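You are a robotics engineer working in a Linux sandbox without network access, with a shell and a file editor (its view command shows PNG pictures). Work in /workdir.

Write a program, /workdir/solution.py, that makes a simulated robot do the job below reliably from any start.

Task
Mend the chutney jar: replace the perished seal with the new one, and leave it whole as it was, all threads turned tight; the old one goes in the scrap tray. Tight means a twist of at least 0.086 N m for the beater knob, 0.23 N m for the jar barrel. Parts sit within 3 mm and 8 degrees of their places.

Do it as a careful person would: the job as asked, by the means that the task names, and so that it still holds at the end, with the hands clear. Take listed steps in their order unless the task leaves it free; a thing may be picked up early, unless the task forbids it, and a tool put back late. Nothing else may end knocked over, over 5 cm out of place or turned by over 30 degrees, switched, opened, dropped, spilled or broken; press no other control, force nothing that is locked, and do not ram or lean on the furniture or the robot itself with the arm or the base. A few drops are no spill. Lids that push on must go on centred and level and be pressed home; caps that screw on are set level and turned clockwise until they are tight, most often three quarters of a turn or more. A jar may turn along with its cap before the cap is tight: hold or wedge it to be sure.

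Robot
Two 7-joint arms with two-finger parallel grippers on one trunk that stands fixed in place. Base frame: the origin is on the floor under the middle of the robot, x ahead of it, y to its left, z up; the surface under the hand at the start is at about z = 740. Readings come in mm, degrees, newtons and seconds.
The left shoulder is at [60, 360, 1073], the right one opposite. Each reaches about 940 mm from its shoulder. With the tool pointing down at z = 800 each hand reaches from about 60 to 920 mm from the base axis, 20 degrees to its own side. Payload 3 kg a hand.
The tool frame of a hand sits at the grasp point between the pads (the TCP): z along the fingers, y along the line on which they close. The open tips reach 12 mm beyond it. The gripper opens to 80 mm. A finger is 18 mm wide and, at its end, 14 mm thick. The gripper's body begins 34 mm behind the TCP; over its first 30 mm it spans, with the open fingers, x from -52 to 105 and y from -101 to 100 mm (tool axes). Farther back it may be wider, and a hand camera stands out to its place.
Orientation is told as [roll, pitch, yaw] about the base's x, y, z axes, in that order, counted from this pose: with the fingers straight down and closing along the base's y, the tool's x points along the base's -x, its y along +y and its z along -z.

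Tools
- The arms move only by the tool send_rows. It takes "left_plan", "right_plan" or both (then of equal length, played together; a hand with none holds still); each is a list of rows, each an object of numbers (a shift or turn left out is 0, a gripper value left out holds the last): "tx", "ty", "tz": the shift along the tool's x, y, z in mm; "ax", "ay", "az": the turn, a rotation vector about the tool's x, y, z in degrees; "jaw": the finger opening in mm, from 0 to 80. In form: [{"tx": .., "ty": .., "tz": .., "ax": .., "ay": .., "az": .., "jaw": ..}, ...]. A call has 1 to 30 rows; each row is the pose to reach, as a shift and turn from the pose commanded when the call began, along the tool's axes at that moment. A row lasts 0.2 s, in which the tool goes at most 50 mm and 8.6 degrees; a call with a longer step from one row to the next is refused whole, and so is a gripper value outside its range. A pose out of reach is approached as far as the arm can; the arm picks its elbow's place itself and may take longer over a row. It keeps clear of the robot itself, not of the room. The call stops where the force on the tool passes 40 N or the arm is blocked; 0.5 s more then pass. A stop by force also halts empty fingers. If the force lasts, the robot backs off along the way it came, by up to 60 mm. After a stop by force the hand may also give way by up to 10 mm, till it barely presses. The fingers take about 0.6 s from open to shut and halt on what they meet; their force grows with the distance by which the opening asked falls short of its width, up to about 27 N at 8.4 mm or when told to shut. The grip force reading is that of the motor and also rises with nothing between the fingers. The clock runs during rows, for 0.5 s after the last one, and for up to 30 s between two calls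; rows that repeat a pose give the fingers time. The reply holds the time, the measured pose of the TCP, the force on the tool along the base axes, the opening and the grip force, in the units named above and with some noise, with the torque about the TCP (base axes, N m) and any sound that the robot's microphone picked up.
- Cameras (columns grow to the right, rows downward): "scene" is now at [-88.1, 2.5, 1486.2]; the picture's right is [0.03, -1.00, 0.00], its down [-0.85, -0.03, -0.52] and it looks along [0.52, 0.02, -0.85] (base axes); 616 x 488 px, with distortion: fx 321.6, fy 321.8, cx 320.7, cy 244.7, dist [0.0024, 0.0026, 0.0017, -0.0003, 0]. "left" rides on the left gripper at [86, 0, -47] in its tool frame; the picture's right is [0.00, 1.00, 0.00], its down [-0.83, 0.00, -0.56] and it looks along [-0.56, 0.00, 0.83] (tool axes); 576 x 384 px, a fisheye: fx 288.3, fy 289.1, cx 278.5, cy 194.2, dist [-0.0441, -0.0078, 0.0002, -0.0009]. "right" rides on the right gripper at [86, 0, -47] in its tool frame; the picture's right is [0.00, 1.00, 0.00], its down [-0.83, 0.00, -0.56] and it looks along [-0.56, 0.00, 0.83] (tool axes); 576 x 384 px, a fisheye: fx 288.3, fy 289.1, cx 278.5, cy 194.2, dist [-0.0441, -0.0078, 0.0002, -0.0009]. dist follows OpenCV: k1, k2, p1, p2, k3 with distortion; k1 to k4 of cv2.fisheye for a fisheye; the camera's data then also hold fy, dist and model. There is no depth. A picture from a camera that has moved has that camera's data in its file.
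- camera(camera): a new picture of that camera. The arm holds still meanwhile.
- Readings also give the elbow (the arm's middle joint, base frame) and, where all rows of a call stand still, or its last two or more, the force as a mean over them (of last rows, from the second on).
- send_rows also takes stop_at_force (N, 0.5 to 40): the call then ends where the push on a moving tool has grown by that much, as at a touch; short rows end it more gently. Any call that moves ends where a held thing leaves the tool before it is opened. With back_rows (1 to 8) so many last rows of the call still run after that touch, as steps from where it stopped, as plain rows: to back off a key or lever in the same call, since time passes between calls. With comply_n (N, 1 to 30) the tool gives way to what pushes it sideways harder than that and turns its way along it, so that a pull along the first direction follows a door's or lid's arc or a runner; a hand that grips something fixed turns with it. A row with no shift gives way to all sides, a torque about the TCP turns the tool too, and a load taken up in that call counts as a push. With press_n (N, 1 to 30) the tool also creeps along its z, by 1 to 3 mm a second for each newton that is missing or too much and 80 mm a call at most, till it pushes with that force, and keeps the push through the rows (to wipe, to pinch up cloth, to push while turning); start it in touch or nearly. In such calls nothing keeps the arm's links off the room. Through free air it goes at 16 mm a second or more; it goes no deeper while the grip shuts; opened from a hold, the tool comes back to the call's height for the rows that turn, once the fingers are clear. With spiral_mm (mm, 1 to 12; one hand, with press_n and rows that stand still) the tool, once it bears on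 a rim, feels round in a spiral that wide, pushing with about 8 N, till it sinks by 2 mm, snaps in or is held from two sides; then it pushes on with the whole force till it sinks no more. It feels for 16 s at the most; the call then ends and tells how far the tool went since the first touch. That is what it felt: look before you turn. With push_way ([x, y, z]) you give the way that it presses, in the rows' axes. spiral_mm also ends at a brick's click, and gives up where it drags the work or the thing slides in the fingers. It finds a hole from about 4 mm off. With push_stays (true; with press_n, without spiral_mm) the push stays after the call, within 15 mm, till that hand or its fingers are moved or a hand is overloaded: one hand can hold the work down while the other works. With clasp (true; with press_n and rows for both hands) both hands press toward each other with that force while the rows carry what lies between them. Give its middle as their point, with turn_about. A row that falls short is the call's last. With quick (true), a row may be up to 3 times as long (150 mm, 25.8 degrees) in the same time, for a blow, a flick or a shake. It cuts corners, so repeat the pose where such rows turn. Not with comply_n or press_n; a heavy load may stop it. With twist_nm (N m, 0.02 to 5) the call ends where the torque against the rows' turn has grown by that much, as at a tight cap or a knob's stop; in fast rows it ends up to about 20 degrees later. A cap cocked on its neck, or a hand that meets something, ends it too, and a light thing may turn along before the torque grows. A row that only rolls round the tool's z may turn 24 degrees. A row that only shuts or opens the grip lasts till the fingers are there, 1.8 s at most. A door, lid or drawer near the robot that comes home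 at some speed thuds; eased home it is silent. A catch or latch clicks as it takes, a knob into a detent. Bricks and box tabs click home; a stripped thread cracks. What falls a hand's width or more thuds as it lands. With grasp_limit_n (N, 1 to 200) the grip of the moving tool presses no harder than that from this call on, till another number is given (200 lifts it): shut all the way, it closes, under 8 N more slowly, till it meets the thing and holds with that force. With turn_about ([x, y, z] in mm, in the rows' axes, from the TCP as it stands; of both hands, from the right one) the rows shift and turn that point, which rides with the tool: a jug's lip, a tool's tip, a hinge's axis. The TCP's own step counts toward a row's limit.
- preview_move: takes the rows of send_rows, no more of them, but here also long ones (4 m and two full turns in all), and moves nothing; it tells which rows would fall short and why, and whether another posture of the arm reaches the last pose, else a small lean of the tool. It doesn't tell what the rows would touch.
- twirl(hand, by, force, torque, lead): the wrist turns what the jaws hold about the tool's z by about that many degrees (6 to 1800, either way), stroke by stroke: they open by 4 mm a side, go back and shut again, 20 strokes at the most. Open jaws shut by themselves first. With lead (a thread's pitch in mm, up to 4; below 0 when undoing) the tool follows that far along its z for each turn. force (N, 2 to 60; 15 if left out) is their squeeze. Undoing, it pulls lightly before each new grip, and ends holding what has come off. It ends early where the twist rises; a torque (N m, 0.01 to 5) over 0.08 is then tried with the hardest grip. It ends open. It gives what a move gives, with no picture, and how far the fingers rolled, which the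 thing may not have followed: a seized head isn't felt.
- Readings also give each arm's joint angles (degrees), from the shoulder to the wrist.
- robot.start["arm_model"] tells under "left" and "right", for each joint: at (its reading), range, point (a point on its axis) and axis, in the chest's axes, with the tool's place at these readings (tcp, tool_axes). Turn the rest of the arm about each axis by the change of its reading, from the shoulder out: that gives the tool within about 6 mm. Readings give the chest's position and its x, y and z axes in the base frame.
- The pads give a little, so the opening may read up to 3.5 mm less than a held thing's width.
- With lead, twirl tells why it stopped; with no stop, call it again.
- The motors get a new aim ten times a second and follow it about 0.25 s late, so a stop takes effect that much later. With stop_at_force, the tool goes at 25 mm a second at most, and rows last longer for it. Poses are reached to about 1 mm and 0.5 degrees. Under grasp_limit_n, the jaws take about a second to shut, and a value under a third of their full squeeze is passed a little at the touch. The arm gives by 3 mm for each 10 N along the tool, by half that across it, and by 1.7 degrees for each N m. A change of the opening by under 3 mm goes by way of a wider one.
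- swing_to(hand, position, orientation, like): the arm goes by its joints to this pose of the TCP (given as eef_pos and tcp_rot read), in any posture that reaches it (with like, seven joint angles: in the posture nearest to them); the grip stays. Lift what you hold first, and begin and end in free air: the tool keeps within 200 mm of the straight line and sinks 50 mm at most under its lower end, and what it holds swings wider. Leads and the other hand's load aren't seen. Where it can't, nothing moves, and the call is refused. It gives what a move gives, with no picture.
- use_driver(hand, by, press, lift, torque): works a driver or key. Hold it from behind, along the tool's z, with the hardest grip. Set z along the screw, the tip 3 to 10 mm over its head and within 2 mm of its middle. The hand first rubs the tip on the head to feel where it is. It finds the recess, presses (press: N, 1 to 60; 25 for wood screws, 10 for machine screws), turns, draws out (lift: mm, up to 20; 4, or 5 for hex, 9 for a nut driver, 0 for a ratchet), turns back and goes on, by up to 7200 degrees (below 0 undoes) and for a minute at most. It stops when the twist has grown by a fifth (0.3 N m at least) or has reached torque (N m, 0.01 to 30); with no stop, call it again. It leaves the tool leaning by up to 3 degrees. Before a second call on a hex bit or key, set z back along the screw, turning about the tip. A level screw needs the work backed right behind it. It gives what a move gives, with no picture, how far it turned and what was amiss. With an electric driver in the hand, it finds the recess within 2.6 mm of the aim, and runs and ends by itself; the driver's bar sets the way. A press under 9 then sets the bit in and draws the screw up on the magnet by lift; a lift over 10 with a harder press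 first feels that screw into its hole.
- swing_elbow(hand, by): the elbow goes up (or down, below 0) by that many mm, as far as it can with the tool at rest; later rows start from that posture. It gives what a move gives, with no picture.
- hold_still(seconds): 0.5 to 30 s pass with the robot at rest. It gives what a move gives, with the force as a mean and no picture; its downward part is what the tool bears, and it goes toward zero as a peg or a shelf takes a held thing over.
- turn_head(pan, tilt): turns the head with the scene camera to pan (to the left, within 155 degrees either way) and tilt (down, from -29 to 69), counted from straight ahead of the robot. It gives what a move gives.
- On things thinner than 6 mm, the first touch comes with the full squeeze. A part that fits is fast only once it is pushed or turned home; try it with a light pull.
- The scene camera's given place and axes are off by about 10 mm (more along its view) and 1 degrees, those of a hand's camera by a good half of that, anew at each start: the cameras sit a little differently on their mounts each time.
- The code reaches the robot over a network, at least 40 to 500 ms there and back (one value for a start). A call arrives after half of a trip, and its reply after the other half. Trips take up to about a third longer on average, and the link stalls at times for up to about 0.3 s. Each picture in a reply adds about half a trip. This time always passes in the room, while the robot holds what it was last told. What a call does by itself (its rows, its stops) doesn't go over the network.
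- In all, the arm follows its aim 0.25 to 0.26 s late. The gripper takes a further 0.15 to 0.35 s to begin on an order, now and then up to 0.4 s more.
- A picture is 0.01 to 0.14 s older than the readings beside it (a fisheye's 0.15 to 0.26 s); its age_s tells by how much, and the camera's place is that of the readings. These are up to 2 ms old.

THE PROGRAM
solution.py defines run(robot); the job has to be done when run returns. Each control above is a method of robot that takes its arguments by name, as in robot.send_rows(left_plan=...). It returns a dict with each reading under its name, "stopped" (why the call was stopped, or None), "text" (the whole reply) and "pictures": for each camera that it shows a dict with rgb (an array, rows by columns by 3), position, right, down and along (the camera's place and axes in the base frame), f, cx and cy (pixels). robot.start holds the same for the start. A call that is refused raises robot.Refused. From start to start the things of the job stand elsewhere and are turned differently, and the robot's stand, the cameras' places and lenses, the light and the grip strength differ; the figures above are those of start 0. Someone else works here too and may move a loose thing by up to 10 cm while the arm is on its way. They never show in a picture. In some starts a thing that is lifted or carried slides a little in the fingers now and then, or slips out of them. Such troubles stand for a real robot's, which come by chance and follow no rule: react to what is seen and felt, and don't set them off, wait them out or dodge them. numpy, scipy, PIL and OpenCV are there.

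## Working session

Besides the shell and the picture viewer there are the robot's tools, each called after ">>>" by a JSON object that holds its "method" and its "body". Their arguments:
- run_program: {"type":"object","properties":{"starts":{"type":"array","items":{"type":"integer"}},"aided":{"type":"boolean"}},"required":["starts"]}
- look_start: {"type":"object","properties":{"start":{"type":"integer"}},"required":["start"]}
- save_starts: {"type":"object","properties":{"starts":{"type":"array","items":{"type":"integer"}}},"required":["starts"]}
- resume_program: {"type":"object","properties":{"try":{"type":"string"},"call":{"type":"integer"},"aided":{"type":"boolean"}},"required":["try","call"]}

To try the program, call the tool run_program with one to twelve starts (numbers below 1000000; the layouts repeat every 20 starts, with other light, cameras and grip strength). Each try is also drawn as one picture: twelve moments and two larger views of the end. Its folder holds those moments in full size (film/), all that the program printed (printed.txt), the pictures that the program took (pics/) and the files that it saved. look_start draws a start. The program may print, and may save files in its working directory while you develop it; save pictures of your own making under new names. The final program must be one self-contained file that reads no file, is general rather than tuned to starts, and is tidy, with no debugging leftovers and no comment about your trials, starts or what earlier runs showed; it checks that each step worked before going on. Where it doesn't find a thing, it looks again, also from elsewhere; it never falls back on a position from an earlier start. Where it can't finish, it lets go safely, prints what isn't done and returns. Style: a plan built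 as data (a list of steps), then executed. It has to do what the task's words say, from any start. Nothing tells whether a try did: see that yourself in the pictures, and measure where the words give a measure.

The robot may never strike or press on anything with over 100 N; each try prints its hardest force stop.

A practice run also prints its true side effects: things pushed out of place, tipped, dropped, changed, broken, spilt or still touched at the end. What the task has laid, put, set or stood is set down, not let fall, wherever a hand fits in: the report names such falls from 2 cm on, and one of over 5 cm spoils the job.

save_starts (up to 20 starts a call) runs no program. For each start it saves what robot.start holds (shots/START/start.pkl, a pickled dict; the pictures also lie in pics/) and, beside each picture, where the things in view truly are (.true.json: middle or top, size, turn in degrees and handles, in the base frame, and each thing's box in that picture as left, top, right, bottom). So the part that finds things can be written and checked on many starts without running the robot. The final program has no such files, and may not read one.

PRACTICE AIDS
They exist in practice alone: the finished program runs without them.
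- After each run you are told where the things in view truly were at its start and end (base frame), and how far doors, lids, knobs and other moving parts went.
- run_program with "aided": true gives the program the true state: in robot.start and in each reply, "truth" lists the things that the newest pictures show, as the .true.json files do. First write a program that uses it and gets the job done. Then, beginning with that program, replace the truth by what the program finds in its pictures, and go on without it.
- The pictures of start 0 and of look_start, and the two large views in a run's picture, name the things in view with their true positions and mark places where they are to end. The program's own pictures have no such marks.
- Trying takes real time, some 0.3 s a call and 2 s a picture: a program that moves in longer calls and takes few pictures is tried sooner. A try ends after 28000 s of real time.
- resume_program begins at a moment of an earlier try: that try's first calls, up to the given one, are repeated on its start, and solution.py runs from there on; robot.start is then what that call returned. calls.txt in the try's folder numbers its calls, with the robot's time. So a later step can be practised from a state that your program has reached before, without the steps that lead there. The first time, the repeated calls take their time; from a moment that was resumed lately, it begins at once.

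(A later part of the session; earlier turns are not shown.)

```bash
cd /workdir && wc -l dev/sol.py && sed -n 1,420p dev/sol.py
```

```text
931 dev/sol.py
"""Mend the chutney jar: take it apart, change the seal and build it up again.

Lengths are in mm, angles in degrees, forces in N and twists in N m, all in the base frame.
The job itself is PLAN, at the end of this file.
"""
import re
from collections import namedtuple

import cv2
import numpy as np
from scipy import ndimage
from scipy.optimize import least_squares, minimize
from scipy.spatial.transform import Rotation

# ---------------------------------------------------------------- the things

TABLE = 740.0
TRAY_FLOOR, TRAY_RIM = 744.0, 762.0
SPARE_SEAT = 756.0      # underside of the new seal on its peg
FOOT_RING = 778.0
SPINDLE_TIP = 827.0
REACH = 775.0           # from the shoulder, with the fingers pointing down
FINGER_TIP = 12.0       # beyond the grasp point
STROKE = 250.0          # of the wrist

# An arc that shows in pictures of a round thing.  Its ends are counted from the side that faces
# the camera; the sign tells whether the colour channel rises (+1) or falls (-1) outward.
Edge = namedtuple("Edge", "radius height first last channel sign")
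CHANNELS = {"blue": (-0.5, -0.5, 1), "warm": (1, 0, -1), "red": (1, -1, 0), "light": (0.33, 0.33, 0.33)}


def washer(radius, height, far, near):
    return Edge(radius, height, 90, 270, *far), Edge(radius, 0, -80, 80, *near), Edge(3.27, height, 0, 350, "light", 1)


LID_RING = Edge(29.1, 11.5, -135, 135, "blue", 1)
LID_SHAPE = LID_RING, Edge(35.2, 9.2, -135, 135, "blue", -1)
BARREL_SHAPE = Edge(34.0, 88, 0, 355, "light", -1), Edge(32.3, 88, 0, 355, "light", 1)
NEAR_RIM_SHAPE = Edge(34.0, 88, -95, 95, "light", -1), Edge(32.3, 88, -95, 95, "light", 1)
KNOB_SHAPE = (Edge(10.1, 15.7, 90, 270, "light", 1), Edge(8.3, 0, -45, 45, "light", 1),
              Edge(11, 6.7, 55, 90, "light", 1), Edge(11, 6.7, -90, -55, "light", 1))
BEATER_SHAPE = Edge(8.7, 8, 0, 355, "light", -1), Edge(3.27, 8, 0, 350, "light", 1)
BRASS_SHAPE = washer(11.2, 6, ("warm", -1), ("warm", -1))
NYLON_SHAPE = Edge(13.3, 6, 0, 355, "light", -1), Edge(3.27, 6, 0, 350, "light", 1)
NEW_SHAPE = washer(9.5, 9, ("red", -1), ("red", -1))
OLD_SHAPE = washer(9.5, 9, ("warm", -1), ("light", 1))
SCRAPPED_SHAPE = washer(9.5, 9, ("red", 1), ("red", 1))
FOOT_SHAPE = (Edge(30.0, 1.6, -75, 75, "blue", 1),
              Edge(29.7, 8, 85, 125, "blue", 1), Edge(29.7, 8, -125, -85, "blue", 1),
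              Edge(35.5, -1, 60, 115, "blue", -1), Edge(35.5, -1, -115, -60, "blue", -1))

# lead: mm a turn; strokes: to come off; snug: the twist that ends the running down;
# tight: the twist aimed for, in steps of creep degrees; enough: the least that is accepted.
Thread = namedtuple("Thread", "lead strokes snug tight creep enough")

# Heights of the underside: seat in the whole jar, rest when only set on, rim when it has missed its way in.
# grip: height of the grasp point over the underside; width: the opening that a good hold reads;
# tint: the logarithms of red over green and of green over blue, relative to the table.
Part = namedtuple("Part", "name seat rest rim height radius grip width shape tint thread", defaults=[None, None])
GREY = 0.1, 0.0
LID = Part("lid", 859, 860.5, 866, 39, 35, 33, 20.8, LID_SHAPE)
BARREL = Part("barrel", 778, 784, 788, 88, 34, 72, 67.2, BARREL_SHAPE, None, Thread(4, 3, 0.17, 0.42, 2, 0.30))
KNOB = Part("knob", 817, 823.4, 827, 18, 11, 19, 21.8, KNOB_SHAPE, GREY, Thread(1, 10, 0.09, 0.16, 4, 0.11))
BEATER = Part("beater", 809, 809, 827, 12, 20, 13, 21.3, BEATER_SHAPE, GREY)
BRASS = Part("thrust washer", 803, 803, 827, 6, 12, 13, 22.3, BRASS_SHAPE, (0.31, 0.93))
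NYLON = Part("nylon washer", 797, 797, 827, 6, 14, 13, 26.5, NYLON_SHAPE, GREY)
OLD = Part("perished seal", 788, 788, 827, 9, 10, 13, 18.7, OLD_SHAPE, GREY)
NEW = Part("new seal", 788, 788, 827, 9, 10, 13, 18.7, NEW_SHAPE, (0.81, 0.62))


class Trouble(Exception):
    """A step did not work out."""


class Slipped(Trouble):
    """A carried part left the fingers."""

    def __init__(self, arm, part):
        super().__init__(f"the {part.name} slipped out of the {arm.hand} hand")
        self.arm, self.part = arm, part


def require(condition, complaint):
    if not condition:
        raise Trouble(complaint)


def apart(a, b):
    return np.linalg.norm(np.asarray(a)[..., :2] - np.asarray(b)[..., :2], axis=-1)


def heading(angle):
    return np.stack([np.cos(np.radians(angle)), np.sin(np.radians(angle))], -1)


def square(centre, span, step):
    ticks = np.arange(-span, span + step / 2, step)
    return np.stack(np.meshgrid(ticks, ticks, indexing="ij"), -1) + np.asarray(centre)[:2]


def at_height(xy, z):
    xy = np.asarray(xy)[..., :2]
    return np.concatenate([xy, np.full(xy.shape[:-1] + (1,), float(z))], -1)


# ---------------------------------------------------------------- seeing

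class View:
    """A picture, in colours relative to the table around a place; mount corrects the camera's pose."""

    def __init__(self, picture, around, mount=np.zeros(6)):
        self.picture, self.mount, self.gradients = picture, mount, {}
        self.axes = np.array([picture["right"], picture["down"], picture["along"]], float)
        self.rgb = picture["rgb"].astype(np.float32)
        table = self.flat(square(around, 150, 10), TABLE)
        self.rgb /= np.median(table[table.max(-1) > 8], 0)

    @property
    def eye(self):
        return self.picture["position"] + self.mount[:3] @ self.axes

    def pixel(self, place):
        return np.linalg.norm(self.eye - place) / self.picture["f"]

    def local(self, points, mount):
        turn = Rotation.from_rotvec(mount[3:], degrees=True).as_matrix()
        return ((points - self.picture["position"]) @ self.axes.T - mount[:3]) @ turn

    def project(self, points):
        x, y, z = np.moveaxis(self.local(points, self.mount), -1, 0)
        lens, k = self.picture, self.picture["dist"]
        if lens.get("model") == "fisheye":
            off = np.hypot(x, y) + 1e-9
            angle = np.arctan2(off, z)
            scale = angle * np.polyval([*k[3::-1], 1], angle ** 2) / off
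            u, v, seen = x * scale, y * scale, angle < 1.0
        else:
            x, y = x / np.maximum(z, 1), y / np.maximum(z, 1)
            off = x * x + y * y
            scale = np.polyval([k[4], k[1], k[0], 1], off)
            u = x * scale + 2 * k[2] * x * y + k[3] * (off + 2 * x * x)
            v = y * scale + 2 * k[3] * x * y + k[2] * (off + 2 * y * y)
            seen = off < 3
        pixels = np.stack([lens["f"] * u + lens["cx"], lens["fy"] * v + lens["cy"]], -1)
        return np.where(seen[..., None], pixels, -99)

    def flat(self, grid, z):
        """The colours at a level grid of points."""
        return cv2.remap(self.rgb, self.project(at_height(grid, z)).astype(np.float32), None, cv2.INTER_LINEAR)

    def tones(self, grid, z):
        """The logarithms of red, green and blue there."""
        return np.moveaxis(np.log((self.flat(grid, z) + 0.06) / 1.06), -1, 0)

    def slopes(self, channel, blur):
        if (channel, blur) not in self.gradients:
            plane = cv2.GaussianBlur(self.rgb @ np.float32(CHANNELS[channel]), (0, 0), blur)
            shade = cv2.GaussianBlur(self.rgb.mean(-1), (0, 0), 12).clip(0.3, 1.5)
            self.gradients[channel, blur] = [g * 2.5 * np.hypot(blur, 1) / shade for g in np.gradient(plane)]
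        return self.gradients[channel, blur]

    def votes(self, edge, centres, blur, spacing, soft):
        """How well the picture follows an edge, point by point, for each of the centres."""
        angles = np.linspace(edge.first, edge.last, max(3, int((edge.last - edge.first) / spacing)))
        angles = angles + np.degrees(np.arctan2(*(self.eye - centres).T[1::-1]))[:, None]
        pixels = self.project(centres[:, None] + at_height(edge.radius * heading(angles), edge.height))
        along = np.gradient(pixels, axis=1)
        along /= np.linalg.norm(along, axis=-1, keepdims=True) + 1e-9
        down, right = (ndimage.map_coordinates(g, pixels.T[::-1], order=1).T for g in self.slopes(edge.channel, blur))
        return edge.sign * (down * along[..., 0] - right * along[..., 1]) / (np.hypot(down, right) + soft)

    def match(self, shape, centres, blur=0.8, spacing=6, soft=0.15):
        return np.hstack([self.votes(edge, centres, blur, spacing, soft) for edge in shape]).mean(1)

    def refine(self, shape, place, free=2):
        """The best fit nearby and its score; with free=3 the height is fitted too."""
        def shifted(shift):
            return (place + np.r_[shift, np.zeros(3 - free)])[None]

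        simplex = np.vstack([np.zeros(free), np.eye(free) * self.pixel(place)])
        fit = minimize(lambda shift: -self.match(shape, shifted(shift), spacing=3, soft=0.5)[0], simplex[0],
                       method="Nelder-Mead", options=dict(initial_simplex=simplex, xatol=0.02, fatol=1e-4))
        return shifted(fit.x)[0], self.match(shape, shifted(fit.x))[0]

    def tinted(self, place, height, tint):
        r, g, b = np.median(self.tones(place[:2] + 6.2 * heading([range(0, 360, 15)]), place[2] + height), (1, 2))
        return apart((r - g, g - b), tint) < 0.35

    def search(self, shape, guess, span, tint=None):
        """The best fit at the height of the guess, and its score."""
        centres = at_height(square(guess, span, 2 * self.pixel(guess)), guess[2])
        score = self.match(shape, centres.reshape(-1, 3), blur=1.5, spacing=20).reshape(centres.shape[:2])
        peaks = score == ndimage.maximum_filter(score, 9)
        best = centres[peaks][np.argsort(-score[peaks])[:1 + span // 20]]
        hits = [self.refine(shape, place) for place in best if tint is None or self.tinted(place, shape[0].height, tint)]
        return max(hits, key=lambda hit: hit[1], default=(guess, 0))


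MAP_STEP = 4
MAP = square((620, 0), 620, MAP_STEP)[60:-60]


def map_table(view):
    """From the scene camera: masks of the bare table and of the upright leaflet."""
    tones = ndimage.gaussian_filter(view.tones(MAP, TABLE), (0, 1, 1))
    light = tones.mean(0)
    tint = np.linalg.norm(tones - light, axis=0)
    slope = np.sqrt(sum(g ** 2 for g in np.gradient(tones, axis=(1, 2))).mean(0))
    plain = ndimage.binary_opening((slope < 0.035) & (tint < 0.1) & (light > -0.9) & (light < 0.5), iterations=2)
    patches, count = ndimage.label(plain)
    require(count, "the table is not in view")
    middle = plain & (abs(MAP[..., 0] - 640) < 160) & (abs(MAP[..., 1]) < 450)
    table = ndimage.binary_closing(patches == np.bincount(patches[middle], minlength=1).argmax(), iterations=2)
    white = (light > 0.4) & (tint < 0.25) & (MAP[..., 0] > 550) & (abs(MAP[..., 1]) < 540)
    return table, ndimage.binary_opening(ndimage.binary_closing(white, iterations=3), iterations=13)


def map_things(view, table):
    """From the scene camera: the rough places of the jar, the tray and the spares board, None where unseen."""
    def blue(z, radius=0, angles=(0,)):
        rings = [view.tones(MAP + radius * heading(angle), z) for angle in angles]
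        return np.mean([(b - (r + g) / 2).clip(0, 0.5) / 0.5 for r, g, b in rings], 0)

    def peak(score, least):
        score = ndimage.gaussian_filter(score * inside, 1)
        return MAP.reshape(-1, 2)[score.argmax()] if score.max() > least else None

    outline = cv2.convexHull(np.argwhere(table)[:, ::-1].astype(np.int32))
    inside = cv2.fillConvexPoly(np.zeros(table.shape, np.uint8), outline, 1)
    around = range(0, 360, 30)
    jar = (blue(890) + 2 * blue(869, 32, around) + blue(778, 35, (140, 160, 180, 200, 220))) / 4 - blue(869, 55, around)
    r, g, b = view.tones(MAP, 754)
    red = (r - g > 0.7) & (g - b < 0.2)
    tan = (r - g > 0.15) & (g - b > 0.2) & (g > -0.2)
    return peak(jar, 0.35), *(peak(ndimage.gaussian_filter(mask * 1.0, 8), 0.3) for mask in (red, tan))


def spot_tray(view, guess, span):
    """The middle of the red tray, and how well its size fits."""
    grid = square(guess, span + 90, 2)
    r, g, b = view.tones(grid, TRAY_RIM)
    patches, count = ndimage.label(ndimage.binary_closing((r - g > 0.6) & (g - b < 0.3), iterations=2))
    if not count:
        return guess, 0
    middle, sides, _ = cv2.minAreaRect(grid[patches == 1 + np.bincount(patches.ravel())[1:].argmax()].astype(np.float32))
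    return at_height(middle, guess[2]), 1 - abs(np.sort(sides) - (90, 110)).max() / 50


def beater_angle(view, place):
    """The direction of the beater's four arms, from 0 to 90."""
    rays = place[:2] + np.arange(11, 19, 0.5)[:, None, None] * heading(np.arange(360))
    light = ndimage.gaussian_filter1d(view.tones(rays, place[2] + 4).mean(0), 2, mode="wrap")
    across = abs(np.roll(light, 1, 1) - np.roll(light, -1, 1)).mean(0)
    return np.log(ndimage.gaussian_filter1d(across, 8, mode="wrap") + 1e-4).reshape(4, 90).sum(0).argmax()


def sight_lid(view, guess, span):
    """The lid as an uncalibrated camera sees it: the distance is searched too."""
    ray = (guess - view.eye) / (guess - view.eye)[2]
    return max((view.search(LID_SHAPE, guess + ray * rise, span) for rise in range(-28, 29, 4)), key=lambda hit: hit[1])


def fit_mount(views, lid):
    """How a hand camera sits, from views of the lid on the jar.  Gives the mount, the lid's place and the misfit."""
    def misfit(x):
        terms = [x[:6] / (5, 5, 12, 0.8, 0.8, 0.8)]
        for view, seen in zip(views, rings):
            error = view.local(at_height(x[6:], LID.seat) + up, x[:6]) - seen
            ray, far = seen / np.linalg.norm(seen), np.linalg.norm(seen) / 130
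            terms += [(error - (error @ ray) * ray) / (0.1 * far), [(error @ ray) / (0.5 * far ** 2)]]
        return np.concatenate(terms)

    up = np.array([0, 0, LID_RING.height])
    places, mount = [sight_lid(view, lid, 35)[0] for view in views], np.zeros(6)
    for _ in range(2):
        rings = [view.local(view.refine([LID_RING], place, 3)[0] + up, mount) for view, place in zip(views, places)]
        fit = least_squares(misfit, np.r_[mount, lid[:2]])
        mount, lid = fit.x[:6], at_height(fit.x[6:], LID.seat)
        places = [lid] * len(views)
        for view in views:
            view.mount = mount
    return mount, lid, fit.cost


# ---------------------------------------------------------------- moving

def tool_axes(pose):
    return Rotation.from_euler("xyz", pose[3:], degrees=True).as_matrix() * [-1, 1, -1]


def opening(part):
    return min(80, 2 * part.radius + 14) if part is not LID else 44


class Arm:
    """One arm.  Poses are x, y, z, roll, pitch, yaw; rows count from the commanded one, which aim tracks."""

    def __init__(self, robot, hand):
        self.robot, self.hand, self.reply = robot, hand, robot.start
        self.side = 1 if hand == "left" else -1
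        self.shoulder = np.array([60.0, 360.0 * self.side])
        self.home = np.array([430.0, 380.0 * self.side, 1080, 0, 0, 0])
        self.mount, self.holds = np.zeros(6), None
        self.aim = np.r_[self.read("eef_pos"), self.read("tcp_rot")]

    def read(self, name):
        return np.array(self.reply[f"{self.hand}_{name}"], float)

    @property
    def pose(self):
        pose = np.r_[self.read("eef_pos"), self.read("tcp_rot")]
        pose[5] += 360 * round((self.aim[5] - pose[5]) / 360)
        return pose

    @property
    def width(self):
        return float(self.read("gripper_width"))

    @property
    def mid_yaw(self):
        """The yaw at which the last joint is in the middle of its range."""
        return self.aim[5] - self.side * (45 + self.read("joint angles")[6])

    def span(self, xy):
        return apart(xy, self.shoulder)

    def reaches(self, xy):
        return self.span(xy) <= REACH

    def within_reach(self, xy):
        return self.shoulder + (xy[:2] - self.shoulder) * min(1, REACH / self.span(xy))

    def line(self, goal, count, hold=0, jaw=None, **options):
        """Move straight to a pose in so many rows; tells whether it got there."""
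        start = self.aim
        poses = [start + (goal - start) * min(i / count, 1) for i in range(1, count + hold + 1)]
        for first in range(0, len(poses), 30):
            chunk, axes, rows = poses[first:first + 30], tool_axes(self.aim), []
            for pose in chunk:
                turn = Rotation.from_matrix(axes.T @ tool_axes(pose)).as_rotvec(degrees=True)
                row = dict(zip(("tx", "ty", "tz", "ax", "ay", "az"), map(float, [*(pose - self.aim)[:3] @ axes, *turn])))
                rows.append(row if jaw is None else {**row, "jaw": float(jaw)})
            self.reply = self.robot.send_rows(**{f"{self.hand}_plan": rows}, **options)
            self.aim, stopped = chunk[-1], self.reply["stopped"] or ""
            short = bool(stopped) or "out of reach" in self.reply["text"]
            if row := re.search(r"row (\d+)", stopped):
                self.aim = chunk[min(int(row[1]), len(chunk)) - 1]
            if "row's line" in stopped:
                way = (goal - start) / (np.linalg.norm(goal - start) + 1e-9)
                self.aim = start + way * (way @ (self.pose - start))
            elif short:
                self.aim = self.pose
            if self.holds and self.width < self.holds.width / 2:
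                part, self.holds = self.holds, None
                raise Slipped(self, part)
            if short:
                return False
        return True

    def go(self, xy=None, z=None, yaw=None, step=40, turn=24, **options):
        """Move by so many mm and degrees a row at most; a yaw also points the fingers straight down."""
        goal = self.aim.copy()
        if xy is not None:
            goal[:2] = xy[:2]
        if z is not None:
            goal[2] = z
        if yaw is not None:
            goal[3:] = 0, 0, yaw
        way, angle = np.linalg.norm((goal - self.aim).reshape(2, 3), axis=1)
        count = int(np.ceil(max(1, way / step, angle / (turn if angle > 30 else min(turn, 8)))))
        if angle > 8 * count:
            options["quick"] = True
        return self.line(goal, count, **options)

    def move(self, *where, **options):
        if not self.go(*where, **options):
            raise Trouble(f"the {self.hand} hand did not get through: {self.reply['stopped'] or 'out of reach'}")

    def settle(self, xy=None, z=None, **options):
        """Ease into a place, then take out what the readings show to be off."""
        self.move(xy, z, step=4, **options)
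        goal = self.aim
        for _ in range(3):
            miss = self.pose - goal
            if abs(miss).max() < 0.45:
                break
            self.aim = goal + 0.7 * miss
            self.line(goal, 1, hold=1)

    def touch(self, lowest, force=2.5, step=1):
        """Lower the hand until something bears it; gives the height reached."""
        self.go(z=lowest, step=step, stop_at_force=force)
        return self.pose[2]

    def jaw(self, width):
        if width:
            self.holds = None
        self.line(self.aim, 1, jaw=width)
        return self.width

    def borne(self):
        """The weight that hangs on the hand."""
        self.line(self.aim, 5)
        return -self.read("mean force")[2]

    def twist(self, readings):
        twists = [self.read("wrist_torque")[2]]
        while len(twists) < readings:
            self.line(self.aim, 1)
            twists.append(self.read("wrist_torque")[2])
        return np.mean(twists)

    def swing(self, pose, like):
        self.reply = self.robot.swing_to(hand=self.hand, position=pose[:3].tolist(), orientation=pose[3:].tolist(), like=like)
        self.aim = pose
        if self.reply["stopped"]:
            self.aim = self.pose
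            raise Trouble(f"the {self.hand} arm did not get through: {self.reply['stopped']}")

    def withdraw(self):
```

```bash
cd /workdir && sed -n 420,1100p dev/sol.py
```

```text
    def withdraw(self):
        if abs(self.aim[4]) > 20:
            self.go(self.aim[:3] - 80 * tool_axes(self.aim)[:, 2], self.aim[2] + 10, step=20)
            self.go(z=self.aim[2] + 70)
            self.swing(self.home, [0, 0, 0, 120, 0, 60, 0])
        elif abs(self.aim - self.home).max() > 5:
            self.go(z=max(self.aim[2], 980))
            self.go(self.home, self.home[2], 0, jaw=80)

    def look(self):
        return View(self.robot.camera(camera=self.hand)["pictures"][self.hand], self.aim, self.mount)


# ---------------------------------------------------------------- the job

class Job:
    """What is known of the bench, and the steps of the plan.  A step that failed can be run again."""

    def __init__(self, robot):
        self.robot = robot
        self.left, self.right = Arm(robot, "left"), Arm(robot, "right")
        self.arms = [self.right, self.left]     # the first does the work at the jar
        self.table = self.leaflet = self.jar = self.tray = self.board = self.beater_yaw = None
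        self.loose = {}                         # the parts that lie about, with the middles of their undersides
        self.on_jar = {LID, BARREL, KNOB, BEATER, BRASS, NYLON, OLD}

    # ---- getting about

    def use(self, arm):
        for other in self.arms:
            if other is not arm:
                other.withdraw()
        return arm

    def level(self, arm):
        """The height at which the hand and its load pass over everything."""
        top = max([835] + [part.rest + part.height for part in self.on_jar & {LID, BARREL}])
        return top + 12 + (arm.holds.grip if arm.holds else FINGER_TIP)

    def travel(self, arm, xy, yaw, z=0, **options):
        if apart(arm.aim, xy) > 12 or abs(arm.aim[5] - yaw) > 15:
            if arm.aim[2] < self.level(arm) - 1:
                arm.move(z=self.level(arm), step=25)
            arm.move(xy, max(z, self.level(arm)), yaw, step=25 if arm.holds else 40, **options)

    def obstacles(self, but):
        """Upright cylinders: middle, radius and top."""
        things = [(self.jar, 64, 768), (self.jar, 25, 835), (self.tray, 60, TRAY_RIM), (self.board, 55, 762)]
        things += [(place, part.radius, place[2] + part.height) for part, place in self.loose.items() if part is not but]
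        return things + [(point, 10, 1000) for point in MAP[self.leaflet & ~ndimage.binary_erosion(self.leaflet)][::3]]

    def free_yaw(self, arm, part, place, yaws=None):
        """A yaw at which the fingers and the gripper's body clear what stands around a place."""
        def room(yaw):
            gaps = [15]
            for middle, radius, top in self.obstacles(part):
                x, y = abs(heading([yaw, yaw + 90]) @ (middle[:2] - place[:2]) + (26.5, 0) * np.array(top > z + 28))
                if top > z + 28:
                    gaps.append(np.hypot(max(x - 78.5, 0), max(y - 101, 0)) - radius)
                elif top > z - FINGER_TIP and apart(middle, place) > radius:
                    gaps.append(np.hypot(max(x - 9, 0), max(y - opening(part) / 2 - 18, 0)) - radius)
            return min(gaps)

        z = place[2] + part.grip
        yaws = yaws or [-arm.side * angle for angle in (0, 30, -25, 60, 90, 120, 150)]
        return max(yaws, key=room)

    def free_spot(self, part, arms):
        """A place on the bare table for a part, near the jar and with room for the hand."""
        def gap(mask):
            return ndimage.distance_transform_edt(~mask) * MAP_STEP if mask.any() else np.full(mask.shape, 999.0)

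        tall = part is BARREL
        wants = [(gap(~self.table), part.radius + 20, part.radius + 45), (gap(self.leaflet), 120, 170),
                 (gap(~ndimage.binary_fill_holes(self.table)), part.radius + 30, 100),
                 (apart(MAP, self.jar), 120 + part.radius, 280 if tall else 0)]
        wants += [(apart(MAP, place), 90 + part.radius, 180 if tall else 0) for place in (self.tray, self.board)]
        for other, place in self.loose.items():
            least = 120 if BARREL in (part, other) else 35 + part.radius + other.radius
            wants.append((apart(MAP, place), least, 200 if BARREL in (part, other) else least + 20))
        for arm in arms:
            wants += [(REACH - arm.span(MAP), 10, 75), (arm.span(MAP), 330, 400)]
        cost = apart(MAP, self.jar) + sum(np.where(room < least, 1e6, 0) + 3 * (wanted - room).clip(0)
                                          for room, least, wanted in wants)
        cost += 3 * (abs(MAP[..., 1]) - 350).clip(0)
        require(cost.min() < 1e6, f"there is no room for the {part.name}")
        return at_height(MAP.reshape(-1, 2)[cost.argmin()], TABLE)

    # ---- finding things

    def find(self, arm, name, spot, guess, height, yaw_at):
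        """Look from over a thing until it is seen to stay put; gives its place and the last view.

        spot(view, guess, span) gives a place or None.  A place beyond this arm's reach is given at once.
        """
        for _ in range(8):
            self.travel(arm, arm.within_reach(guess), yaw_at(guess), height)
            arm.move(arm.within_reach(guess), height, step=15, hold=2)
            view = arm.look()
            place = spot(view, guess, 8)
            if place is None:
                place = spot(view, guess, 100)
            if place is None:
                place = self.look_around(arm, name, spot, guess)
            elif apart(place, guess) < 2 or arm.span(place) > REACH + 25:
                return place, view
            guess = place
        raise Trouble(f"the {name} does not stay put")

    def look_around(self, arm, name, spot, guess):
        """Search from higher up and from several sides."""
        for shift, yaw in ((0, 0), (0, 90), (0, 160), *((120 * heading(angle), 0) for angle in (90, 180, 270, 0))):
            xy = arm.within_reach(guess[:2] + shift)
            arm.move(z=max(self.level(arm), 890))
            if self.leaflet.any() and apart(MAP[self.leaflet], xy).min() < 110:
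                continue
            arm.move(xy, yaw=-arm.side * yaw, hold=2, jaw=None if arm.holds else 80)
            place = spot(arm.look(), at_height(xy, guess[2]), 130)
            if place is not None:
                return place
        raise Trouble(f"the {name} is nowhere to be seen")

    @staticmethod
    def spotter(shape, least, tint=None):
        def spot(view, guess, span):
            place, score = view.search(shape, guess, span, tint)
            return place if score > least else None
        return spot

    def find_jar(self, arm, yaw=0):
        """Measure the jar's axis on what is uppermost; gives the view."""
        if LID in self.on_jar:
            shape, base, height = LID_SHAPE, LID.seat, 935
        elif BARREL in self.on_jar:
            shape, base, height = NEAR_RIM_SHAPE if arm.holds else BARREL_SHAPE, BARREL.seat, 925
        else:
            shape, base, height = FOOT_SHAPE, FOOT_RING, self.level(arm) + 5
        place, view = self.find(arm, "jar", self.spotter(shape, 0.42), at_height(self.jar, base), height, lambda _: yaw)
        self.jar = place[:2]
        return view

    def find_part(self, arm, part):
        place = self.loose[part]
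        self.loose[part], view = self.find(arm, part.name, self.spotter(part.shape, 0.6, part.tint), place,
                                           place[2] + part.height + 55, lambda at: self.free_yaw(arm, part, at))
        return view

    def find_tray(self, arm):
        def spot(view, guess, span):
            place, score = spot_tray(view, guess, span)
            if score > 0.7:
                return guess if apart(place, guess) < 5 else place

        self.tray, _ = self.find(arm, "scrap tray", spot, self.tray, 875, lambda _: 0)

    # ---- handling parts

    def grasp(self, arm, part, place, yaw=None):
        """Close on a part whose underside is at a place; tells whether the fingers are on it."""
        self.travel(arm, place, arm.aim[5] if yaw is None else yaw)
        if arm.width < opening(part) - 3 or arm.width > opening(part) + 3:
            arm.jaw(opening(part))
        arm.move(place, max(arm.aim[2], place[2] + part.height + 22), yaw)
        arm.settle(place, place[2] + part.grip, stop_at_force=5)
        return abs(arm.jaw(0) - part.width) < 2

    def grasp_on_jar(self, arm, part, height):
        yaw = self.beater_yaw if part is BEATER else None
        for lift in (0, 0.7):
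            if self.grasp(arm, part, at_height(self.jar, height + lift), yaw):
                return True
            arm.jaw(opening(part))
        return False

    def raise_off_jar(self, arm, part):
        arm.holds = part
        self.on_jar.discard(part)
        arm.move(z=max(arm.aim[2] + 4, part.rim + part.grip + 4), step=4, stop_at_force=8)

    def set_down(self, arm, place):
        part = arm.holds
        self.travel(arm, place, self.free_yaw(arm, part, place))
        arm.move(place, place[2] + part.grip + 12, step=15)
        low = place[2] + part.grip - 6
        if arm.touch(low) > low + 8:
            arm.touch(low)
        require(arm.pose[2] > low + 1, f"nothing bears the {part.name}")
        self.loose[part] = at_height(arm.pose, place[2])
        arm.jaw(opening(part))
        arm.move(z=place[2] + part.height + 30, step=15)

    def park(self, arm, users=()):
        self.set_down(arm, self.free_spot(arm.holds, {arm, *users}))

    def fetch(self, part, goal, users):
        """Pick a loose part up, if need be handing it over by way of the table; gives the arm that holds it."""
        users = [arm for arm in users if arm.reaches(goal)] or [min(users, key=lambda arm: arm.span(goal))]
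        for _ in range(5):
            nearest = min(self.arms, key=lambda arm: arm.span(self.loose[part]))
            arm = self.use(next((arm for arm in users if arm.reaches(self.loose[part])), nearest))
            view, place = self.find_part(arm, part), self.loose[part]
            if not arm.reaches(place) and arm is not min(self.arms, key=lambda arm: arm.span(place)):
                continue
            yaw = self.free_yaw(arm, part, place, self.between_arms(arm, view, place)) if part is BEATER else None
            require(self.grasp(arm, part, place, yaw), f"the fingers missed the {part.name}")
            arm.holds = part
            del self.loose[part]
            arm.move(z=arm.aim[2] + 12, step=4, stop_at_force=8)
            if arm in users:
                return arm
            self.park(arm, users[:1])
        raise Trouble(f"the {part.name} is out of reach")

    @staticmethod
    def between_arms(arm, view, place):
        """The yaws that put the fingers between the beater's arms."""
        yaw = (arm.side * (beater_angle(view, place) + 45) + 60) % 90 - 60
        return [arm.side * yaw, arm.side * (yaw - 90)]

    def offer(self, arm, part):
        """Feel a held part into its place on the jar, trying around the axis where it lands on the rim."""
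        around = [radius * heading(angle + 30 * (radius > 1)) for radius in (0.9, 1.8) for angle in (0, 180, 60, 240, 120, 300)]
        above, inside = part.rim + part.grip + 2.5, part.rim + part.grip - 2.2
        arm.move(self.jar, above + 12, step=6, stop_at_force=4)
        for shift in [0, *around]:
            arm.settle(self.jar + shift, above, stop_at_force=3)
            if arm.touch(inside - 1, step=0.7) < inside:
                return
            arm.move(z=above, step=2)
        raise Trouble(f"the {part.name} does not go into its place")

    def bring(self, part, yaw_for):
        """Set a part on the jar and keep hold of it; gives the arm and the height of the part's underside."""
        if part in self.loose:
            arm = self.fetch(part, self.jar, self.arms if part is NEW else self.arms[:1])
            self.travel(arm, self.jar, 0)
            self.find_jar(arm, yaw_for(arm))
            arm.move(yaw=yaw_for(arm))
            self.offer(arm, part)
        else:
            arm = self.use(self.arms[0])
            self.find_jar(arm)
            require(self.grasp_on_jar(arm, part, part.rest), f"the {part.name} is not on the jar")
        if arm.pose[2] > part.rest + part.grip + 7:
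            arm.touch(part.rest + part.grip + 4, force=5, step=3)
        height = arm.touch(part.rest + part.grip - 7) - part.grip
        arm.holds = None
        self.on_jar.add(part)
        return arm, height

    def release(self, arm, part):
        arm.jaw(opening(part))
        arm.move(z=self.level(arm), step=15)

    def regrip(self, arm, part, height, yaw):
        arm.jaw(opening(part))
        arm.move(self.jar, height + part.grip, yaw)
        arm.settle()
        require(abs(arm.jaw(0) - part.width) < 2.5, f"the fingers missed the {part.name}")

    def tighten(self, arm, part):
        """Turn on in small steps until the twist stands; gives the highest twist."""
        thread, best = part.thread, 0
        for count in range(14):
            arm.go(yaw=arm.aim[5] - thread.creep, hold=1)
            twist = arm.twist(1)
            best = max(best, arm.twist(4) if twist > 0.8 * thread.tight else twist - 0.03)
            if best > thread.tight or count >= 4 and best < thread.snug / 3 or abs(arm.aim[5] - arm.mid_yaw) > 150:
                break
        return best

    # ---- the steps

    def survey(self):
        """Map the bench with the scene camera."""
        for arm in self.arms:
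            arm.withdraw()
        for pan in (None, 0, 20, -20):
            if pan is not None:
                self.robot.turn_head(pan=pan, tilt=48)
            view = View(self.robot.camera(camera="scene")["pictures"]["scene"], (640, 0))
            self.table, self.leaflet = map_table(view)
            jar, tray, board = map_things(view, self.table)
            if all(place is not None for place in (jar, tray, board)):
                break
        else:
            raise Trouble("the jar, the tray and the spares board are not all in view")
        self.jar, self.tray, self.board = jar, at_height(tray, TRAY_FLOOR), board
        self.loose[NEW] = at_height(board, SPARE_SEAT)
        if self.right.span(jar) > max(750, self.left.span(jar)):
            self.arms = [self.left, self.right]

    def calibrate(self):
        """Learn from the lid how each hand's camera sits, and by how much the map is off."""
        mapped = self.jar
        for arm in self.arms[::-1]:
            self.use(arm).move(arm.within_reach(self.jar), 1000, 0, jaw=80, hold=3)
            for yaw in (0, 60, -40):
                arm.move(yaw=-arm.side * yaw, hold=2)
                lid, score = sight_lid(arm.look(), at_height(self.jar, LID.seat), 60 if yaw == 0 else 120)
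                if score > 0.5:
                    break
            require(score > 0.5, "the jar is nowhere to be seen")
            self.jar, arm.mount, views = lid[:2], np.zeros(6), []
            for z, yaw in ((1000, 0), (925, 50), (925, -40), (925, -130)):
                arm.move(arm.within_reach(lid), z, arm.side * yaw, step=20, hold=3)
                views.append(arm.look())
            mount, lid, misfit = fit_mount(views, at_height(lid, LID.seat))
            require(misfit < 60, f"the {arm.hand} camera's views of the lid disagree")
            self.jar, arm.mount = lid[:2], mount
        shift = (self.jar - mapped).clip(-40, 40)
        self.board, self.tray[:2], self.loose[NEW][:2] = self.board + shift, self.tray[:2] + shift, self.board + shift
        self.table, self.leaflet = (ndimage.shift(mask, shift / MAP_STEP, order=0) for mask in (self.table, self.leaflet))

    def pull_off(self, part):
        """Pull the lid off while the other hand holds the barrel from the side."""
        if part in self.loose:
            return
        arm, helper = self.arms
        self.find_jar(self.use(arm))
        way = self.jar - helper.shoulder
        bearing = -helper.side * min(abs(np.degrees(np.arctan2(way[1], way[0]))) + 32, 70 if helper is self.left else 85)
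        hold = np.r_[self.jar, 811, 0, 82, bearing + 180]
        back = np.r_[-tool_axes(hold)[:, 2], 0, 0, 0]
        arm.move(yaw=bearing + 180 * helper.side, jaw=opening(part))
        helper.swing(hold + 100 * back + (0, 0, 70, 0, 0, 0), [-15, 55, 42, 110, 105, 45, 10])
        for distance, step in ((80, 30), (10, 5)):
            helper.move(hold + distance * back, (hold + distance * back)[2], step=step, stop_at_force=8)
        require(abs(helper.jaw(0) - BARREL.width) < 4, "the fingers missed the barrel")
        require(self.grasp_on_jar(arm, part, part.seat), "the fingers missed the lid")
        arm.move(z=arm.aim[2] + 12, step=2)
        require(abs(arm.width - part.width) < 2 and arm.borne() < 2, "the lid did not come off")
        self.raise_off_jar(arm, part)
        arm.move(z=self.level(arm) + 5, step=10)
        helper.jaw(80)
        helper.withdraw()
        self.park(arm)

    def unscrew(self, part):
        """Undo a thread until only the part's own weight hangs on the hand, and park the part."""
        if part in self.loose:
            return
        arm, thread, height = self.use(self.arms[0]), part.thread, part.seat
        self.find_jar(arm)
        first = arm.mid_yaw - STROKE / 2
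        require(self.grasp(arm, part, at_height(self.jar, height), first), f"the fingers missed the {part.name}")
        for stroke in range(1, 2 * thread.strokes + 1):
            height = min(height + thread.lead * STROKE / 360, part.rest + 0.5)
            arm.move(yaw=first + 8)
            arm.move(z=height + part.grip, yaw=first + STROKE)
            if stroke >= thread.strokes:
                arm.move(z=height + part.grip + 4, step=2)
                if arm.borne() < (2.3 if part is BARREL else 1):
                    self.raise_off_jar(arm, part)
                    return self.park(arm)
                arm.move(z=height + part.grip, step=2)
            self.regrip(arm, part, height, first)
        raise Trouble(f"the {part.name} does not come off its thread")

    def draw_off(self, part):
        """Draw a part off the spindle; gives the arm that holds it."""
        arm = self.use(self.arms[0])
        view = self.find_jar(arm)
        if part is BEATER:
            self.beater_yaw = self.between_arms(arm, view, at_height(self.jar, part.seat))[0]
        require(self.grasp_on_jar(arm, part, part.seat), f"the fingers missed the {part.name}")
        self.raise_off_jar(arm, part)
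        return arm

    def lift_off(self, part):
        if part not in self.loose:
            self.park(self.draw_off(part))

    def scrap(self, part):
        """Lay the perished seal in the scrap tray."""
        if part in self.on_jar:
            arm = self.draw_off(part)
            if not arm.reaches(self.tray):
                self.park(arm, self.arms)
        if part in self.loose and apart(self.loose[part], self.tray) > 40:
            arm = self.fetch(part, self.tray, self.arms)
        if part not in self.loose:
            self.find_tray(arm)
            self.set_down(arm, self.tray)
        arm = self.use(next(arm for arm in self.arms if arm.span(self.tray) < REACH + 25))
        self.loose[part], _ = self.find(arm, part.name, self.spotter(SCRAPPED_SHAPE, 0.5), at_height(self.loose[part], TRAY_FLOOR),
                                        TRAY_FLOOR + 65, lambda at: self.free_yaw(arm, part, at))

    def slide_on(self, part):
        """Put a part on the spindle and feel that it lies at its height."""
        arm, height = self.bring(part, lambda arm: self.beater_yaw if part is BEATER else 0)
        if abs(height - part.seat) > 1.5:
            arm.touch(part.seat + part.grip - 2, force=6)
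            arm.jaw(opening(part))
            arm.move(z=arm.aim[2] + 5)
            require(self.grasp_on_jar(arm, part, part.seat), f"the {part.name} does not lie in its place")
        self.release(arm, part)

    def screw_on(self, part):
        """Run a part down its thread, tighten it and feel that its top is at its height."""
        arm, height = self.bring(part, lambda arm: arm.mid_yaw + STROKE / 2)
        thread, first = part.thread, arm.mid_yaw + STROKE / 2
        height, advance = min(height, part.rest), thread.lead * STROKE / 360
        if abs(arm.aim[5] - first) > 20:
            self.regrip(arm, part, height, first)
        for _ in range(2 * thread.strokes):
            gentle = height - 2 * advance < part.seat
            if not arm.go(z=arm.aim[2] - advance - 0.3, yaw=first - STROKE, turn=12 if gentle else 24, twist_nm=thread.snug):
                if self.tighten(arm, part) > thread.enough:
                    break
            height = max(part.seat, height - advance * (first - arm.aim[5]) / STROKE)
            self.regrip(arm, part, height, first)
        else:
            raise Trouble(f"the {part.name} does not get tight")
        self.release(arm, part)
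        top = part.seat + part.height + FINGER_TIP
        arm.move(self.jar + (part is BARREL) * 33 * heading(arm.aim[5] + 90), top + 10, jaw=0, step=8, hold=2)
        felt = arm.touch(top - 4)
        arm.move(z=self.level(arm), step=15)
        require(abs(felt - top) < 2, f"the {part.name} is tight {felt - top:.0f} mm off its seat")

    def press_on(self, part):
        """Press the lid home and see that it sits level at its height."""
        arm, _ = self.bring(part, lambda arm: 0)
        arm.touch(part.seat + part.grip - 9, force=18)
        self.release(arm, part)
        arm.move(self.jar, 935, hold=3)
        place, score = arm.look().refine(LID_SHAPE, at_height(self.jar, part.seat), 3)
        require(score > 0.6 and abs(place[2] - part.seat) < 1.2 and apart(place, self.jar) < 2.5, "the lid is not home")

    def clear_off(self):
        for arm in self.arms:
            arm.withdraw()

    # ---- troubles

    def recover(self, trouble):
        """Empty the hands and bring what is known up to date."""
        for arm in self.arms:
            if arm.holds:
                arm.move(z=max(arm.aim[2], self.level(arm)), step=8)
            else:
                arm.jaw(80 if abs(arm.aim[4]) > 20 or arm.width > 60 else max(arm.width, 44))
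        for arm in self.arms:
            if abs(arm.aim[4]) > 20:
                arm.withdraw()
        for arm in self.arms:
            if arm.holds:
                self.park(arm)
        if isinstance(trouble, Slipped):
            self.look_for(trouble.arm, trouble.part)

    def look_for(self, arm, part):
        """Learn where a part went that slipped out of the hand."""
        fell_from = at_height(arm.pose, TABLE)
        self.loose[part] = fell_from
        if apart(fell_from, self.jar) < 10:
            self.find_jar(arm)
            if self.grasp_on_jar(arm, part, part.rest):
                del self.loose[part]
                self.on_jar.add(part)
                return self.release(arm, part)
        self.find_part(arm, part)


PLAN = [
    (Job.survey,),
    (Job.calibrate,),
    (Job.pull_off, LID),
    (Job.unscrew, BARREL),
    (Job.unscrew, KNOB),
    (Job.lift_off, BEATER),
    (Job.lift_off, BRASS),
    (Job.lift_off, NYLON),
    (Job.scrap, OLD),
    (Job.slide_on, NEW),
    (Job.slide_on, NYLON),
    (Job.slide_on, BRASS),
    (Job.slide_on, BEATER),
    (Job.screw_on, KNOB),
    (Job.screw_on, BARREL),
    (Job.press_on, LID),
    (Job.clear_off,),
]
ATTEMPTS = 5


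def describe(step):
    return " ".join([step[0].__name__.replace("_", " "), *(f"the {part.name}" for part in step[1:])])


def attempt(job, action, *arguments):
    """Run an action; where it fails, leave the hands empty and tell so."""
    for _ in range(ATTEMPTS):
        try:
            action(job, *arguments)
            return action is not Job.recover
        except (Trouble, job.robot.Refused) as trouble:
            print(f"  {trouble}")
            action, arguments = Job.recover, [trouble]
    return False


def run(robot):
    job = Job(robot)
    for index, step in enumerate(PLAN):
        print(describe(step))
        if not any(attempt(job, *step) for _ in range(ATTEMPTS)):
            print("Not done:", ", ".join(map(describe, PLAN[index:-1])))
            attempt(job, Job.clear_off)
            return
    print("The jar is mended.")
```

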